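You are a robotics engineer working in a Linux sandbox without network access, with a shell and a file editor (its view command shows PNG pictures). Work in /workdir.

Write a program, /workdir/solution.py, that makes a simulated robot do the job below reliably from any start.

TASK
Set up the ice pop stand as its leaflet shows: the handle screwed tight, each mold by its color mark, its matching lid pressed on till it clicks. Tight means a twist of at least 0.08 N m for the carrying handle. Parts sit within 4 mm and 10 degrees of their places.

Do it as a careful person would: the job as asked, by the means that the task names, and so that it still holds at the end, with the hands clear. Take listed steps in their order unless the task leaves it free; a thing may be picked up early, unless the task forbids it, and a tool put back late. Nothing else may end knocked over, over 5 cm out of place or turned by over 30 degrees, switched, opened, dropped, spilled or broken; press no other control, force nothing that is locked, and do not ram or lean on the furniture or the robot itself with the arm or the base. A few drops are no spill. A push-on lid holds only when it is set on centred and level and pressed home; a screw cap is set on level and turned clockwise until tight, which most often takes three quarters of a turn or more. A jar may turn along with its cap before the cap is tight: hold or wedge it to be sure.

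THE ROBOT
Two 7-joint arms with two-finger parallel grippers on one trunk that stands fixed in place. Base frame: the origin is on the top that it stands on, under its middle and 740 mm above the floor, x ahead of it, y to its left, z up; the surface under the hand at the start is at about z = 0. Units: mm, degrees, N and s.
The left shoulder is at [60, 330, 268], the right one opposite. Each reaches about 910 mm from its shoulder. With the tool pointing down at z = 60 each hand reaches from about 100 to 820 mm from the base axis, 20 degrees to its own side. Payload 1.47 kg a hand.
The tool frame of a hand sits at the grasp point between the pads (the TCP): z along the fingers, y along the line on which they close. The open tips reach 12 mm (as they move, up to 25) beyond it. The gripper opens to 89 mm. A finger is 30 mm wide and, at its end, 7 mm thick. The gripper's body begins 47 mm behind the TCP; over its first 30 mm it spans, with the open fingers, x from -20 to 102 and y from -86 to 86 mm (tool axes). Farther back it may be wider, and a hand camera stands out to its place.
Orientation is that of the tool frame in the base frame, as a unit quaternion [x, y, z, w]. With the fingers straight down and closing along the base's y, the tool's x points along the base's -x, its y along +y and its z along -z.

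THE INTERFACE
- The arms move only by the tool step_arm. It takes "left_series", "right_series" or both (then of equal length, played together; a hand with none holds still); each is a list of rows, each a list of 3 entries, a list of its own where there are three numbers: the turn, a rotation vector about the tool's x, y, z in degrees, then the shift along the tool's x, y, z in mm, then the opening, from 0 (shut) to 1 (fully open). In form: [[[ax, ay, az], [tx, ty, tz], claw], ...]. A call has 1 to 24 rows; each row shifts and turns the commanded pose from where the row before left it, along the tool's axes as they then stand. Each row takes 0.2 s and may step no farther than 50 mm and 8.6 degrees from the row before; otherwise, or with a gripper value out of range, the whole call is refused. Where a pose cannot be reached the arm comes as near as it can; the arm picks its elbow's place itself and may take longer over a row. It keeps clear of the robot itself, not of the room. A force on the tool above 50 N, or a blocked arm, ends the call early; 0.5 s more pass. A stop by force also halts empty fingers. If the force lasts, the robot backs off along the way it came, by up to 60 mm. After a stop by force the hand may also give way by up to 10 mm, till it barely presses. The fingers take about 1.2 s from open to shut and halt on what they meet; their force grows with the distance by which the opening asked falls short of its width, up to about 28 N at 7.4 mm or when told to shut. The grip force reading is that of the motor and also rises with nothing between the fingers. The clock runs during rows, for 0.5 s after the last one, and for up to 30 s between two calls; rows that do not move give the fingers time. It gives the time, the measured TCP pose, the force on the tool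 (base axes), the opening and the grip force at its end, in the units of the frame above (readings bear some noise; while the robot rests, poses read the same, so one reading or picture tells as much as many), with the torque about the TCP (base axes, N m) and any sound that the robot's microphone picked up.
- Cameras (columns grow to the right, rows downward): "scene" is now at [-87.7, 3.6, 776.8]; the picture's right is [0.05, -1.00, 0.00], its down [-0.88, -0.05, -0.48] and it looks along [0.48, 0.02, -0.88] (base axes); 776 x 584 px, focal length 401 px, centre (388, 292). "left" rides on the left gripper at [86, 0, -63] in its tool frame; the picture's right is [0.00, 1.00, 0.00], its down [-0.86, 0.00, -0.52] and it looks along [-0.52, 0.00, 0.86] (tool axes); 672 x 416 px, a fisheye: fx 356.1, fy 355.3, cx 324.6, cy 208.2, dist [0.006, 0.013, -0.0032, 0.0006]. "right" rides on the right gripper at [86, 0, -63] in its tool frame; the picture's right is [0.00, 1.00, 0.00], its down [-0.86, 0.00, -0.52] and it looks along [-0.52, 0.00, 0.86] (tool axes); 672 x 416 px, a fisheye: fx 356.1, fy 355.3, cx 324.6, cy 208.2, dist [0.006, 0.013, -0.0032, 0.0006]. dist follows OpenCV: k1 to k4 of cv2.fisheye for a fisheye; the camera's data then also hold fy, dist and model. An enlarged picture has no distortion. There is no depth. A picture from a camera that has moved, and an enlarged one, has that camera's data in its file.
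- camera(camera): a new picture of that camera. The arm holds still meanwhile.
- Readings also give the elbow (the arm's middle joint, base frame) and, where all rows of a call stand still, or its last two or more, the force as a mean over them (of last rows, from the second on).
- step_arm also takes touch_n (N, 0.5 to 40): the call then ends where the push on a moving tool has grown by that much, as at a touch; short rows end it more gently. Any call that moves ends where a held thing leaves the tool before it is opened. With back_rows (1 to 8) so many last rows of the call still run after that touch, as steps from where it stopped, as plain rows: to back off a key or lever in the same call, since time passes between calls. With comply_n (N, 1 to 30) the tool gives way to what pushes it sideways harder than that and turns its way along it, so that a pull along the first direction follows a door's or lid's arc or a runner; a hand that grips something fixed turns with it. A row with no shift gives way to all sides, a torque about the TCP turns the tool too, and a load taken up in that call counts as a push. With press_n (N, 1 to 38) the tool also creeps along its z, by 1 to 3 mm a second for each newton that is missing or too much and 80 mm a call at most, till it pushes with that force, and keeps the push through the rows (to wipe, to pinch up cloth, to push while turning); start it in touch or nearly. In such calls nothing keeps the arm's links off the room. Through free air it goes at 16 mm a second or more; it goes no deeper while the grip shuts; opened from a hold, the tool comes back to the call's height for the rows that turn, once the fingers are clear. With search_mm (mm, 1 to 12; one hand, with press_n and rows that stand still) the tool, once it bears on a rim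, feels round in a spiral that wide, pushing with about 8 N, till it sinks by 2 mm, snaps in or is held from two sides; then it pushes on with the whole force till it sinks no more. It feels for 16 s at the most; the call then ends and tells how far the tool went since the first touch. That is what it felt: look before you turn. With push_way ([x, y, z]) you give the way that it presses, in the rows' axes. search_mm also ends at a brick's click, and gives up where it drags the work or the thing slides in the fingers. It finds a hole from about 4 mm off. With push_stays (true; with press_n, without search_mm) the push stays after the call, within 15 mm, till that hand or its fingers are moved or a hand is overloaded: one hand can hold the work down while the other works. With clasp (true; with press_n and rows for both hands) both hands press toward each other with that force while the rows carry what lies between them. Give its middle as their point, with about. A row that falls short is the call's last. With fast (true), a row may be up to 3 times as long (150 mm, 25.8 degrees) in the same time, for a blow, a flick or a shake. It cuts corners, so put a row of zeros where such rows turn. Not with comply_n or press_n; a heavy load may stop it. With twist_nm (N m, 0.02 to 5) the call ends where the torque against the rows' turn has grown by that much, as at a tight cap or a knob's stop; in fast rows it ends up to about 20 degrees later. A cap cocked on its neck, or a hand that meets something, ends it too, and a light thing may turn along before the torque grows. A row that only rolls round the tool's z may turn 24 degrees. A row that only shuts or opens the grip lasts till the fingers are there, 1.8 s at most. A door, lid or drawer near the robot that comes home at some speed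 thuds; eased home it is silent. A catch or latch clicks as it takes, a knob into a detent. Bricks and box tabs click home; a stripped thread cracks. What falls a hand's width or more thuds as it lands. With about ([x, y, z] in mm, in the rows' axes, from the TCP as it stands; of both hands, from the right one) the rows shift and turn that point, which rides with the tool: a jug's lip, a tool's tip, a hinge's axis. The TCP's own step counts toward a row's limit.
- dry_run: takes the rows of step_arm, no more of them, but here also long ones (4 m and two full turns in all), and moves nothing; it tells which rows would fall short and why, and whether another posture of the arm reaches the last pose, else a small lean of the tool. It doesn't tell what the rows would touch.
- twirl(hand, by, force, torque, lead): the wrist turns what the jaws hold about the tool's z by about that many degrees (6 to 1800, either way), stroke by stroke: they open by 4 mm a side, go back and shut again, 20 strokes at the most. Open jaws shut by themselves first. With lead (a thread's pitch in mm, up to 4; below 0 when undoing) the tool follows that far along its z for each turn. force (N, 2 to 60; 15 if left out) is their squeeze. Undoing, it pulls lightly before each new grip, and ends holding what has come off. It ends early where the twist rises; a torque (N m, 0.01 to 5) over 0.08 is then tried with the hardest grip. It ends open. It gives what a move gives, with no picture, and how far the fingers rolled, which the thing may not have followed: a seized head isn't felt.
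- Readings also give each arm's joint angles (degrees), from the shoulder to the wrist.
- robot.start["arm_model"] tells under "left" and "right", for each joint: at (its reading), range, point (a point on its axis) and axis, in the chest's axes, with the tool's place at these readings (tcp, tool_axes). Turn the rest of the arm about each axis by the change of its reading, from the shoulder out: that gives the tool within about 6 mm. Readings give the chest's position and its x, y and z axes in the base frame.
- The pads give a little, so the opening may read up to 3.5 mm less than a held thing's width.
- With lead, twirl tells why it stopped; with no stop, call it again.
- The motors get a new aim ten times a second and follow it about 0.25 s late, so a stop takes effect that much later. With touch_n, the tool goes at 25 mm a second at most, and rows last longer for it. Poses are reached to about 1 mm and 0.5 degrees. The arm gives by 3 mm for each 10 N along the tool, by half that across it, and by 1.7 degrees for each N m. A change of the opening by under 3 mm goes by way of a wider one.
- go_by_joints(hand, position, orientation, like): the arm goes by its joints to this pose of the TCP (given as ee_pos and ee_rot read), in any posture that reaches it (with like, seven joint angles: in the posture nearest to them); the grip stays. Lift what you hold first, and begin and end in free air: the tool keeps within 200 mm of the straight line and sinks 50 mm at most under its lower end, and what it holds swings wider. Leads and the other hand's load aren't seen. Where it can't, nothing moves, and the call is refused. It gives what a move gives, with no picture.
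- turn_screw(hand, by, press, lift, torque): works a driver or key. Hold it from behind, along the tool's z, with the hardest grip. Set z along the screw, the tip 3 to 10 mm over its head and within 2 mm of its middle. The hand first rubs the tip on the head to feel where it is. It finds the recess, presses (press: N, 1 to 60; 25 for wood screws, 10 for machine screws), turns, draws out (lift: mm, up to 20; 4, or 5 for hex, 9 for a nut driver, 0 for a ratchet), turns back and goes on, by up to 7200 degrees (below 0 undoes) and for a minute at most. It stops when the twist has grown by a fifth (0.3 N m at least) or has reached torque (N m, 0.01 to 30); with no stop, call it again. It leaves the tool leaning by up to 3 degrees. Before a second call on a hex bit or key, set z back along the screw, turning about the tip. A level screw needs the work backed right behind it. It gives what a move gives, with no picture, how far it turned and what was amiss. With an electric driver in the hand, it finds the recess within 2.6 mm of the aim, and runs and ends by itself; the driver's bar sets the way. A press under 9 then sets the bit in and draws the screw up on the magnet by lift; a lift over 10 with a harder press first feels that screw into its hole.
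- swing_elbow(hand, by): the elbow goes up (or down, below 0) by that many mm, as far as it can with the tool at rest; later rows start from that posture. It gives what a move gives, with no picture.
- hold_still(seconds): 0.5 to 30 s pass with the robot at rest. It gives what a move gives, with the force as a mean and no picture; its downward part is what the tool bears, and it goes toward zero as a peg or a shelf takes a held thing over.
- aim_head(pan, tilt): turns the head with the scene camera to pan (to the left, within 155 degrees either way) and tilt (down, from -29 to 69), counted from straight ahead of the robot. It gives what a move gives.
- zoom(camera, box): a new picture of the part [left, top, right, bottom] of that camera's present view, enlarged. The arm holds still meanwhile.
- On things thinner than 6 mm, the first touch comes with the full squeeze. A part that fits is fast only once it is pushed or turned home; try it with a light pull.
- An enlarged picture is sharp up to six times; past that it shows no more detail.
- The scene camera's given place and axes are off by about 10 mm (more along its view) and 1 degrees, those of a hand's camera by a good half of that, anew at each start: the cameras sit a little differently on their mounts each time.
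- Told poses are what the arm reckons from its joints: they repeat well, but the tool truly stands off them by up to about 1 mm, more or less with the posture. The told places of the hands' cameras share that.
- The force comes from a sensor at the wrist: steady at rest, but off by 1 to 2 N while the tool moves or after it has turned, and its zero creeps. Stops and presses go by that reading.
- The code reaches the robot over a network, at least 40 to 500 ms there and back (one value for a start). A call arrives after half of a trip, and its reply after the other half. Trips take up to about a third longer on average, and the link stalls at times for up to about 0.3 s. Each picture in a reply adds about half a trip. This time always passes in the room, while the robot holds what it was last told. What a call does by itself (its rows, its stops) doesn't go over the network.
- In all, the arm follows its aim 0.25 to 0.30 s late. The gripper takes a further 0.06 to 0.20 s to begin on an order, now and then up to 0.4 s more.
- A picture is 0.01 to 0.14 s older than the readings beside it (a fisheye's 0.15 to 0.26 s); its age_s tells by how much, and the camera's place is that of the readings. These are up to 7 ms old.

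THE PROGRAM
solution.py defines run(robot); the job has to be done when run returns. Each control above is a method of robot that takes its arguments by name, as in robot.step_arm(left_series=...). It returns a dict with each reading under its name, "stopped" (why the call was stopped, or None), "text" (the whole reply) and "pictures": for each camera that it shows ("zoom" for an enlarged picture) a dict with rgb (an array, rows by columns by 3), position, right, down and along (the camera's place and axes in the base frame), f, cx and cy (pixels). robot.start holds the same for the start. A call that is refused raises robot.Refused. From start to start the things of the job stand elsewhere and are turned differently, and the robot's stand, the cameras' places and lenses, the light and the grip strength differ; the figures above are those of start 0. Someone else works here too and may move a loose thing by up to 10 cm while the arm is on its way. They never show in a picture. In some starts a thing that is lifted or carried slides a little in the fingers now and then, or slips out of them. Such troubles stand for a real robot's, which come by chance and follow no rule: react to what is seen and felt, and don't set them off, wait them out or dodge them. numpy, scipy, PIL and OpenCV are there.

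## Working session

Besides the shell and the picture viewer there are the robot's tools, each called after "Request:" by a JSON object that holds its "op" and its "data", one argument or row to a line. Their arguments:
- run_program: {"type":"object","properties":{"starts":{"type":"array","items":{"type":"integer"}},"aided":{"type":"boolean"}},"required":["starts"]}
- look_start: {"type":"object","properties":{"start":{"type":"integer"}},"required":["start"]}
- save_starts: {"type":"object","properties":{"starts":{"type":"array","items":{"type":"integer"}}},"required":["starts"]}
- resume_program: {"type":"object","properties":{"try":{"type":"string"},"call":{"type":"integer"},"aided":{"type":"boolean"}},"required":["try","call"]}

Start 0 reads:
t: 0.0
left_ee_pos: [429.2, 173.0, 271.2]
left_ee_rot: [0.0, 1.0, 0.0, 0.001]
left_wrist_force: [0.0, 0.0, 0.0]
left_ft_torque: [0.0, 0.0, 0.0]
left_grip_width: 88.7
left_grip_force: 0.0
left_joint angles: [39.1, -15.1, -14.4, 125.0, -4.0, 69.6, -153.5]
left_elbow: [46.9, 357.0, 564.1]
right_ee_pos: [359.5, -155.4, 344.1]
right_ee_rot: [-0.001, 1.0, 0.0, 0.0]
right_wrist_force: [0.0, 0.0, 0.0]
right_ft_torque: [0.0, 0.0, 0.0]
right_grip_width: 88.7
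right_grip_force: 0.2
right_joint angles: [58.7, -28.0, -21.6, 122.2, -10.0, 84.1, -139.6]
right_elbow: [27.9, -421.1, 550.0]
chest position: [-0.1, -0.2, 268.0]
chest axes: [[1.0, 0.0004, 0.0], [-0.0004, 1.0, 0.0], [0.0, 0.0, 1.0]]
head pan, tilt: [2.9, 61.3]
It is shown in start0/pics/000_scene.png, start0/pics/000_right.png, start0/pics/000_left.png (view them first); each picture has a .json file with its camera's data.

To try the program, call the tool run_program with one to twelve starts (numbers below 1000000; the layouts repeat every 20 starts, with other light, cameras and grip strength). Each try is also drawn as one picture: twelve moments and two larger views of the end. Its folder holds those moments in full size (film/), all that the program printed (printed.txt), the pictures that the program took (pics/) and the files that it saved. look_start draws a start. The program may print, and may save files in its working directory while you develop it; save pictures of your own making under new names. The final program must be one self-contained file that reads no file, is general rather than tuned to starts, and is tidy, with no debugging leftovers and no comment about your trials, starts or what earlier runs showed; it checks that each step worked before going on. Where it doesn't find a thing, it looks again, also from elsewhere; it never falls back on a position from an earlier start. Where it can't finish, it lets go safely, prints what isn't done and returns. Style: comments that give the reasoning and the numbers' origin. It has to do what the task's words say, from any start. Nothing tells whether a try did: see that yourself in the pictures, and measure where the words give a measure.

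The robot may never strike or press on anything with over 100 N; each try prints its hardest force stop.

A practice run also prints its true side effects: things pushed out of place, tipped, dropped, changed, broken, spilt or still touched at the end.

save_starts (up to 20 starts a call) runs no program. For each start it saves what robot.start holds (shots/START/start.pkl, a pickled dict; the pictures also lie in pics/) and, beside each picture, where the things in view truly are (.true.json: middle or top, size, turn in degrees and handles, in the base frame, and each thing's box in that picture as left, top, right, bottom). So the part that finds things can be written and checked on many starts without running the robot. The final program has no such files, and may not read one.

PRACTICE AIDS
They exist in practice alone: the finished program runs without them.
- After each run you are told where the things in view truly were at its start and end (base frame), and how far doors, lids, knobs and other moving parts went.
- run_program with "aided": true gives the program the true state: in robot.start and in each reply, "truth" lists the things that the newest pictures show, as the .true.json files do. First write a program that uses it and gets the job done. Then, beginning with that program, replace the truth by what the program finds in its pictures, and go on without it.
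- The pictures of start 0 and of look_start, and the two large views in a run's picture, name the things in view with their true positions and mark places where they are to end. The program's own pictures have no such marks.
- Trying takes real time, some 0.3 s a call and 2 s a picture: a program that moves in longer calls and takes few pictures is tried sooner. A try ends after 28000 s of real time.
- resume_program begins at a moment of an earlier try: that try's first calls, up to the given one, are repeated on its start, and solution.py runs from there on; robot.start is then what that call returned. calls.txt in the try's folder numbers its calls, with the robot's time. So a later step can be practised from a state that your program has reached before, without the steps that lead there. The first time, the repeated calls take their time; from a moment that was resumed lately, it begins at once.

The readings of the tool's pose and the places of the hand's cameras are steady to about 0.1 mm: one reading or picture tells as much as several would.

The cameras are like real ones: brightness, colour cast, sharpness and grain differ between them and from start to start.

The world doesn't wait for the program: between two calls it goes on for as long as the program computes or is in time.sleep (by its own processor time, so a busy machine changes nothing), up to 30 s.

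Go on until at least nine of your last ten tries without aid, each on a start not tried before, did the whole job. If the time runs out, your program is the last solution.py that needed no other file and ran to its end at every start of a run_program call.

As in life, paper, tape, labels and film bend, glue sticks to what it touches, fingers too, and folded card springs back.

```bash
cd /workdir; ls -laR . | head -50; cat start0/pics/*.json; nproc; free -g; python3 -c "import cv2, scipy, numpy; print(cv2.__version__, scipy.__version__, numpy.__version__)"
```

```text
.:
total 16
drwxr-xr-x  4 agent agent 4096 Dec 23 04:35 .
drwxr-xr-x 22 root  root  4096 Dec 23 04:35 ..
drwxr-xr-x  2 agent agent 4096 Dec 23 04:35 pics
drwxr-xr-x  3 agent agent 4096 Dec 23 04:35 start0

./pics:
total 8
drwxr-xr-x 2 agent agent 4096 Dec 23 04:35 .
drwxr-xr-x 4 agent agent 4096 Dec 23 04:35 ..

./start0:
total 12
drwxr-xr-x 3 agent agent 4096 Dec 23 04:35 .
drwxr-xr-x 4 agent agent 4096 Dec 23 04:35 ..
drwxr-xr-x 2 agent agent 4096 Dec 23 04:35 pics

./start0/pics:
total 1312
drwxr-xr-x 2 agent agent   4096 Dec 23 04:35 .
drwxr-xr-x 3 agent agent   4096 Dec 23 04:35 ..
-rw-r--r-- 1 agent agent    263 Jan  1  1970 000_left.json
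-rw-r--r-- 1 agent agent 389729 Jan  1  1970 000_left.png
-rw-r--r-- 1 agent agent    267 Jan  1  1970 000_right.json
-rw-r--r-- 1 agent agent 366641 Jan  1  1970 000_right.png
-rw-r--r-- 1 agent agent    193 Jan  1  1970 000_scene.json
-rw-r--r-- 1 agent agent 559930 Jan  1  1970 000_scene.png
{"position": [343.2, 173.2, 334.5], "right": [0.0, 1.0, -0.0009], "down": [0.8554, 0.0005, 0.518], "along": [0.5181, -0.0008, -0.8554], "f": 356.1, "cx": 324.6, "cy": 208.2, "fy": 355.3, "dist": [0.006, 0.013, -0.0032, 0.0006], "model": "fisheye", "age_s": 0.204}{"position": [273.6, -155.6, 408.1], "right": [-0.0008, 1.0, 0.0003], "down": [0.8556, 0.0005, 0.5177], "along": [0.5177, 0.0006, -0.8556], "f": 356.1, "cx": 324.6, "cy": 208.2, "fy": 355.3, "dist": [0.006, 0.013, -0.0032, 0.0006], "model": "fisheye", "age_s": 0.194}{"position": [-87.7, 3.6, 776.8], "right": [0.0517, -0.9987, 0.0], "down": [-0.8761, -0.0453, -0.4799], "along": [0.4793, 0.0248, -0.8773], "f": 401.3, "cx": 388.0, "cy": 292.0, "age_s": 0.032}2
               total        used        free      shared  buff/cache   available
Mem:               3           0           3           0           0           3
Swap:              0           0           0
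4.12.0 1.16.1 2.3.5
```

View /workdir/start0/pics/000_scene.png

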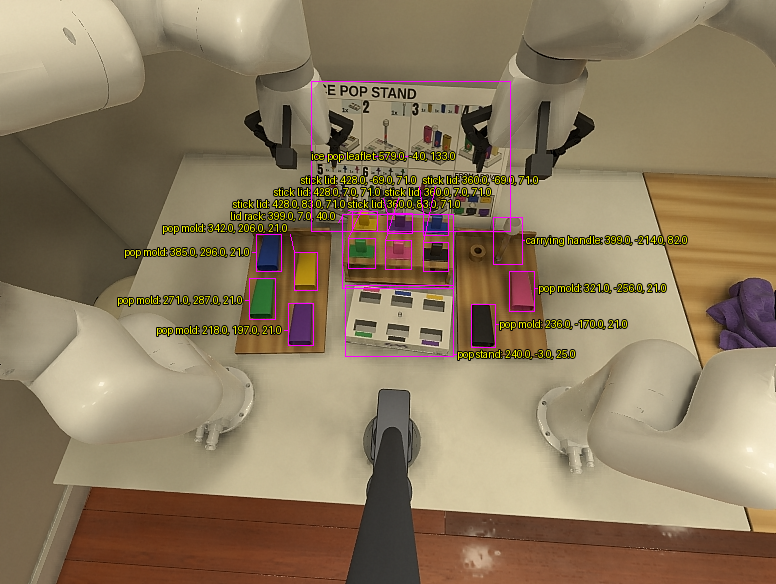

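View /workdir/start0/pics/000_right.png

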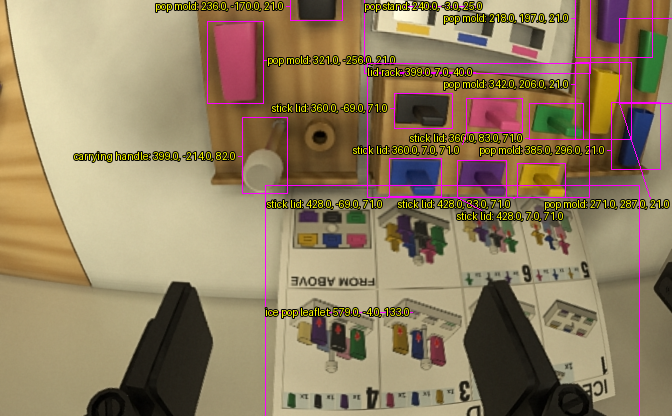

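View /workdir/start0/pics/000_left.png

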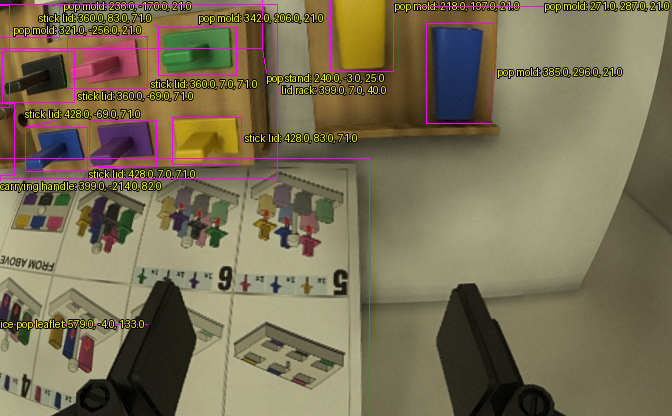

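Request:
{"op": "save_starts", "data": {
  "starts": [0,1,2,3,4,5,6,7,8,9,10,11,12,13,14,15,16,17,18,19]
}}

```text
shots/0: start.pkl, pics/000_scene.true.json, pics/000_right.true.json, pics/000_left.true.json
shots/1: start.pkl, pics/000_scene.true.json, pics/000_right.true.json, pics/000_left.true.json
shots/2: start.pkl, pics/000_scene.true.json, pics/000_right.true.json, pics/000_left.true.json
shots/3: start.pkl, pics/000_scene.true.json, pics/000_right.true.json, pics/000_left.true.json
shots/4: start.pkl, pics/000_scene.true.json, pics/000_right.true.json, pics/000_left.true.json
shots/5: start.pkl, pics/000_scene.true.json, pics/000_right.true.json, pics/000_left.true.json
shots/6: start.pkl, pics/000_scene.true.json, pics/000_right.true.json, pics/000_left.true.json
shots/7: start.pkl, pics/000_scene.true.json, pics/000_right.true.json, pics/000_left.true.json
shots/8: start.pkl, pics/000_scene.true.json, pics/000_right.true.json, pics/000_left.true.json
shots/9: start.pkl, pics/000_scene.true.json, pics/000_right.true.json, pics/000_left.true.json
shots/10: start.pkl, pics/000_scene.true.json, pics/000_right.true.json, pics/000_left.true.json
shots/11: start.pkl, pics/000_scene.true.json, pics/000_right.true.json, pics/000_left.true.json
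shots/12: start.pkl, pics/000_scene.true.json, pics/000_right.true.json, pics/000_left.true.json
shots/13: start.pkl, pics/000_scene.true.json, pics/000_right.true.json, pics/000_left.true.json
shots/14: start.pkl, pics/000_scene.true.json, pics/000_right.true.json, pics/000_left.true.json
shots/15: start.pkl, pics/000_scene.true.json, pics/000_right.true.json, pics/000_left.true.json
shots/16: start.pkl, pics/000_scene.true.json, pics/000_right.true.json, pics/000_left.true.json
shots/17: start.pkl, pics/000_scene.true.json, pics/000_right.true.json, pics/000_left.true.json
shots/18: start.pkl, pics/000_scene.true.json, pics/000_right.true.json, pics/000_left.true.json
shots/19: start.pkl, pics/000_scene.true.json, pics/000_right.true.json, pics/000_left.true.json
```

```bash
cd /workdir; ls -R shots/0; cat shots/0/pics/000_scene.true.json; python3 -c "
import pickle
d=pickle.load(open('shots/0/start.pkl','rb'))
for k,v in d.items():
    if k=='pictures':
        for c,p in v.items(): print(c,{a:(b if a!='rgb' else b.shape) for a,b in p.items()})
    else: print(k,':',v)
"
```

```text
shots/0:
pics
start.pkl

shots/0/pics:
000_left.json
000_left.png
000_left.true.json
000_right.json
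000_right.png
000_right.true.json
000_scene.json
000_scene.png
000_scene.true.json
{"time_s": 0.0, "things": [{"name": "pop stand", "centre": [240.0, -3.0, 25.0], "size": [210.0, 120.0, 49.0], "yaw": -94.0, "tilt": 0, "foot_top_z": [0.0, 49.0], "box": [345, 285, 453, 356]}, {"name": "pop mold", "centre": [218.0, 197.0, 21.0], "size": [46.0, 24.0, 85.0], "yaw": -86.0, "tilt": 89, "foot_top_z": [8.0, 34.0], "box": [288, 303, 313, 345]}, {"name": "pop mold", "centre": [342.0, 206.0, 21.0], "size": [46.0, 24.0, 85.0], "yaw": -86.0, "tilt": 89, "foot_top_z": [8.0, 34.0], "box": [294, 252, 317, 290]}, {"name": "pop mold", "centre": [271.0, 287.0, 21.0], "size": [46.0, 24.0, 85.0], "yaw": -86.0, "tilt": 89, "foot_top_z": [8.0, 34.0], "box": [249, 278, 275, 319]}, {"name": "pop mold", "centre": [385.0, 296.0, 21.0], "size": [46.0, 24.0, 85.0], "yaw": -86.0, "tilt": 89, "foot_top_z": [8.0, 34.0], "box": [256, 234, 281, 271]}, {"name": "pop mold", "centre": [236.0, -170.0, 21.0], "size": [46.0, 24.0, 85.0], "yaw": -90.0, "tilt": 89, "foot_top_z": [8.0, 34.0], "box": [471, 304, 495, 347]}, {"name": "pop mold", "centre": [321.0, -256.0, 21.0], "size": [46.0, 24.0, 85.0], "yaw": -90.0, "tilt": 89, "foot_top_z": [8.0, 34.0], "box": [509, 271, 534, 311]}, {"name": "stick lid", "centre": [360.0, 83.0, 71.0], "size": [52.0, 30.0, 106.0], "yaw": -90.0, "tilt": 0, "foot_top_z": [18.0, 124.0], "box": [348, 238, 375, 268]}, {"name": "stick lid", "centre": [360.0, 7.0, 71.0], "size": [52.0, 30.0, 106.0], "yaw": -90.0, "tilt": 0, "foot_top_z": [18.0, 124.0], "box": [385, 240, 411, 269]}, {"name": "stick lid", "centre": [360.0, -69.0, 71.0], "size": [52.0, 30.0, 106.0], "yaw": -90.0, "tilt": 0, "foot_top_z": [18.0, 124.0], "box": [423, 242, 448, 271]}, {"name": "stick lid", "centre": [428.0, 83.0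, 71.0], "size": [52.0, 30.0, 106.0], "yaw": -90.0, "tilt": 0, "foot_top_z": [18.0, 124.0], "box": [352, 211, 377, 231]}, {"name": "stick lid", "centre": [428.0, 7.0, 71.0], "size": [52.0, 30.0, 106.0], "yaw": -90.0, "tilt": 0, "foot_top_z": [18.0, 124.0], "box": [387, 213, 412, 233]}, {"name": "stick lid", "centre": [428.0, -69.0, 71.0], "size": [52.0, 30.0, 106.0], "yaw": -90.0, "tilt": 0, "foot_top_z": [18.0, 124.0], "box": [423, 214, 448, 235]}, {"name": "carrying handle", "centre": [399.0, -214.0, 82.0], "size": [32.0, 32.0, 143.0], "yaw": 177.0, "tilt": 0, "foot_top_z": [10.0, 153.0], "box": [493, 217, 522, 264]}, {"name": "lid rack", "centre": [399.0, 7.0, 40.0], "size": [230.0, 140.0, 80.0], "yaw": -90.0, "tilt": 0, "foot_top_z": [0.0, 80.0], "box": [342, 214, 453, 288]}, {"name": "ice pop leaflet", "centre": [579.0, -4.0, 133.0], "size": [420.0, 193.0, 265.0], "yaw": -91.0, "tilt": 0, "foot_top_z": [0.0, 265.0], "box": [311, 81, 510, 231]}]}stopped : None
text : t: 0.0
left_ee_pos: [429.2, 173.0, 271.2]
left_ee_rot: [0.0, 1.0, 0.0, 0.001]
left_wrist_force: [0.0, 0.0, 0.0]
left_ft_torque: [0.0, 0.0, 0.0]
left_grip_width: 88.7
left_grip_force: 0.0
left_joint angles: [39.1, -15.1, -14.4, 125.0, -4.0, 69.6, -153.5]
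left_elbow: [46.9, 357.0, 564.1]
right_ee_pos: [359.5, -155.4, 344.1]
right_ee_rot: [-0.001, 1.0, 0.0, 0.0]
right_wrist_force: [0.0, 0.0, 0.0]
right_ft_torque: [0.0, 0.0, 0.0]
right_grip_width: 88.7
right_grip_force: 0.2
right_joint angles: [58.7, -28.0, -21.6, 122.2, -10.0, 84.1, -139.6]
right_elbow: [27.9, -421.1, 550.0]
chest position: [-0.1, -0.2, 268.0]
chest axes: [[1.0, 0.0004, 0.0], [-0.0004, 1.0, 0.0], [0.0, 0.0, 1.0]]
head pan, tilt: [2.9, 61.3]
t : 0.0
left_ee_pos : [429.2, 173.0, 271.2]
left_ee_rot : [0.0, 1.0, 0.0, 0.001]
left_wrist_force : [0.0, 0.0, 0.0]
left_ft_torque : [0.0, 0.0, 0.0]
left_grip_width : 88.7
left_grip_force : 0.0
left_joint angles : [39.1, -15.1, -14.4, 125.0, -4.0, 69.6, -153.5]
left_elbow : [46.9, 357.0, 564.1]
right_ee_pos : [359.5, -155.4, 344.1]
right_ee_rot : [-0.001, 1.0, 0.0, 0.0]
right_wrist_force : [0.0, 0.0, 0.0]
right_ft_torque : [0.0, 0.0, 0.0]
right_grip_width : 88.7
right_grip_force : 0.2
right_joint angles : [58.7, -28.0, -21.6, 122.2, -10.0, 84.1, -139.6]
right_elbow : [27.9, -421.1, 550.0]
chest position : [-0.1, -0.2, 268.0]
chest axes : [[1.0, 0.0004, 0.0], [-0.0004, 1.0, 0.0], [0.0, 0.0, 1.0]]
head pan, tilt : [2.9, 61.3]
scene {'position': array([-87.7,   3.6, 776.8]), 'right': array([ 0.0517, -0.9987,  0.    ]), 'down': array([-0.8761, -0.0453, -0.4799]), 'along': array([ 0.4793,  0.0248, -0.8773]), 'f': 401.3, 'cx': 388.0, 'cy': 292.0, 'age_s': 0.032, 'rgb': (584, 776, 3)}
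right {'position': array([ 273.6, -155.6,  408.1]), 'right': array([-8.e-04,  1.e+00,  3.e-04]), 'down': array([8.556e-01, 5.000e-04, 5.177e-01]), 'along': array([ 5.177e-01,  6.000e-04, -8.556e-01]), 'f': 356.1, 'cx': 324.6, 'cy': 208.2, 'fy': 355.3, 'dist': array([ 0.006 ,  0.013 , -0.0032,  0.0006]), 'model': 'fisheye', 'age_s': 0.194, 'rgb': (416, 672, 3)}
left {'position': array([343.2, 173.2, 334.5]), 'right': array([ 0.e+00,  1.e+00, -9.e-04]), 'down': array([8.554e-01, 5.000e-04, 5.180e-01]), 'along': array([ 5.181e-01, -8.000e-04, -8.554e-01]), 'f': 356.1, 'cx': 324.6, 'cy': 208.2, 'fy': 355.3, 'dist': array([ 0.006 ,  0.013 , -0.0032,  0.0006]), 'model': 'fisheye', 'age_s': 0.204, 'rgb': (416, 672, 3)}
arm_model : {'left': {'at': [39.06, -15.11, -14.41, 125.01, -3.96, 69.59, -153.47], 'range': [[-175.0, 175.0], [-116.0, 118.0], [-175.0, 175.0], [-3.0, 181.0], [-175.0, 175.0], [-95.0, 178.0], [-175.0, 175.0]], 'point': [[60.0, 330.0, 0.0], [60.0, 330.0, 0.0], [0.7, 378.1, 282.9], [47.1, 357.3, 296.2], [360.9, 206.8, 249.8], [360.9, 206.8, 249.8], [429.1, 172.8, 152.9]], 'axis': [[0.0, 0.0, -1.0], [0.6301, 0.7765, 0.0], [0.2024, -0.1642, -0.9654], [0.4237, 0.9035, -0.0649], [-0.8392, 0.4185, 0.3471], [0.4463, 0.8949, 0.0], [-0.0014, 0.0008, 1.0]], 'slides': [False, False, False, False, False, False, False], 'tcp': [429.3, 172.7, 3.1], 'tool_axes': [[-1.0, -0.0004, -0.0014], [-0.0004, 1.0, -0.0008], [0.0014, -0.0008, -1.0]]}, 'right': {'at': [58.7, -27.96, -21.61, 122.18, -10.02, 84.14, -139.61], 'range': [[-175.0, 175.0], [-116.0, 118.0], [-175.0, 175.0], [-3.0, 181.0], [-175.0, 175.0], [-95.0, 178.0], [-175.0, 175.0]], 'point': [[60.0, -330.0, 0.0], [60.0, -330.0, 0.0], [-11.4, -447.4, 258.8], [27.5, -420.6, 281.7], [301.5, -204.8, 322.9], [301.5, -204.8, 322.9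], [359.4, -155.5, 226.0]], 'axis': [[0.0, 0.0, 1.0], [-0.8544, 0.5195, 0.0], [-0.2436, -0.4006, 0.8833], [-0.6254, 0.761, 0.1727], [0.7572, 0.6453, -0.1014], [-0.6486, 0.7611, -0.0004], [0.0008, 0.0001, -1.0]], 'slides': [False, False, False, False, False, False, False], 'tcp': [359.5, -155.5, 76.2], 'tool_axes': [[-1.0, -0.0009, -0.0008], [-0.0009, 1.0, 0.0001], [0.0008, 0.0001, -1.0]]}}
```

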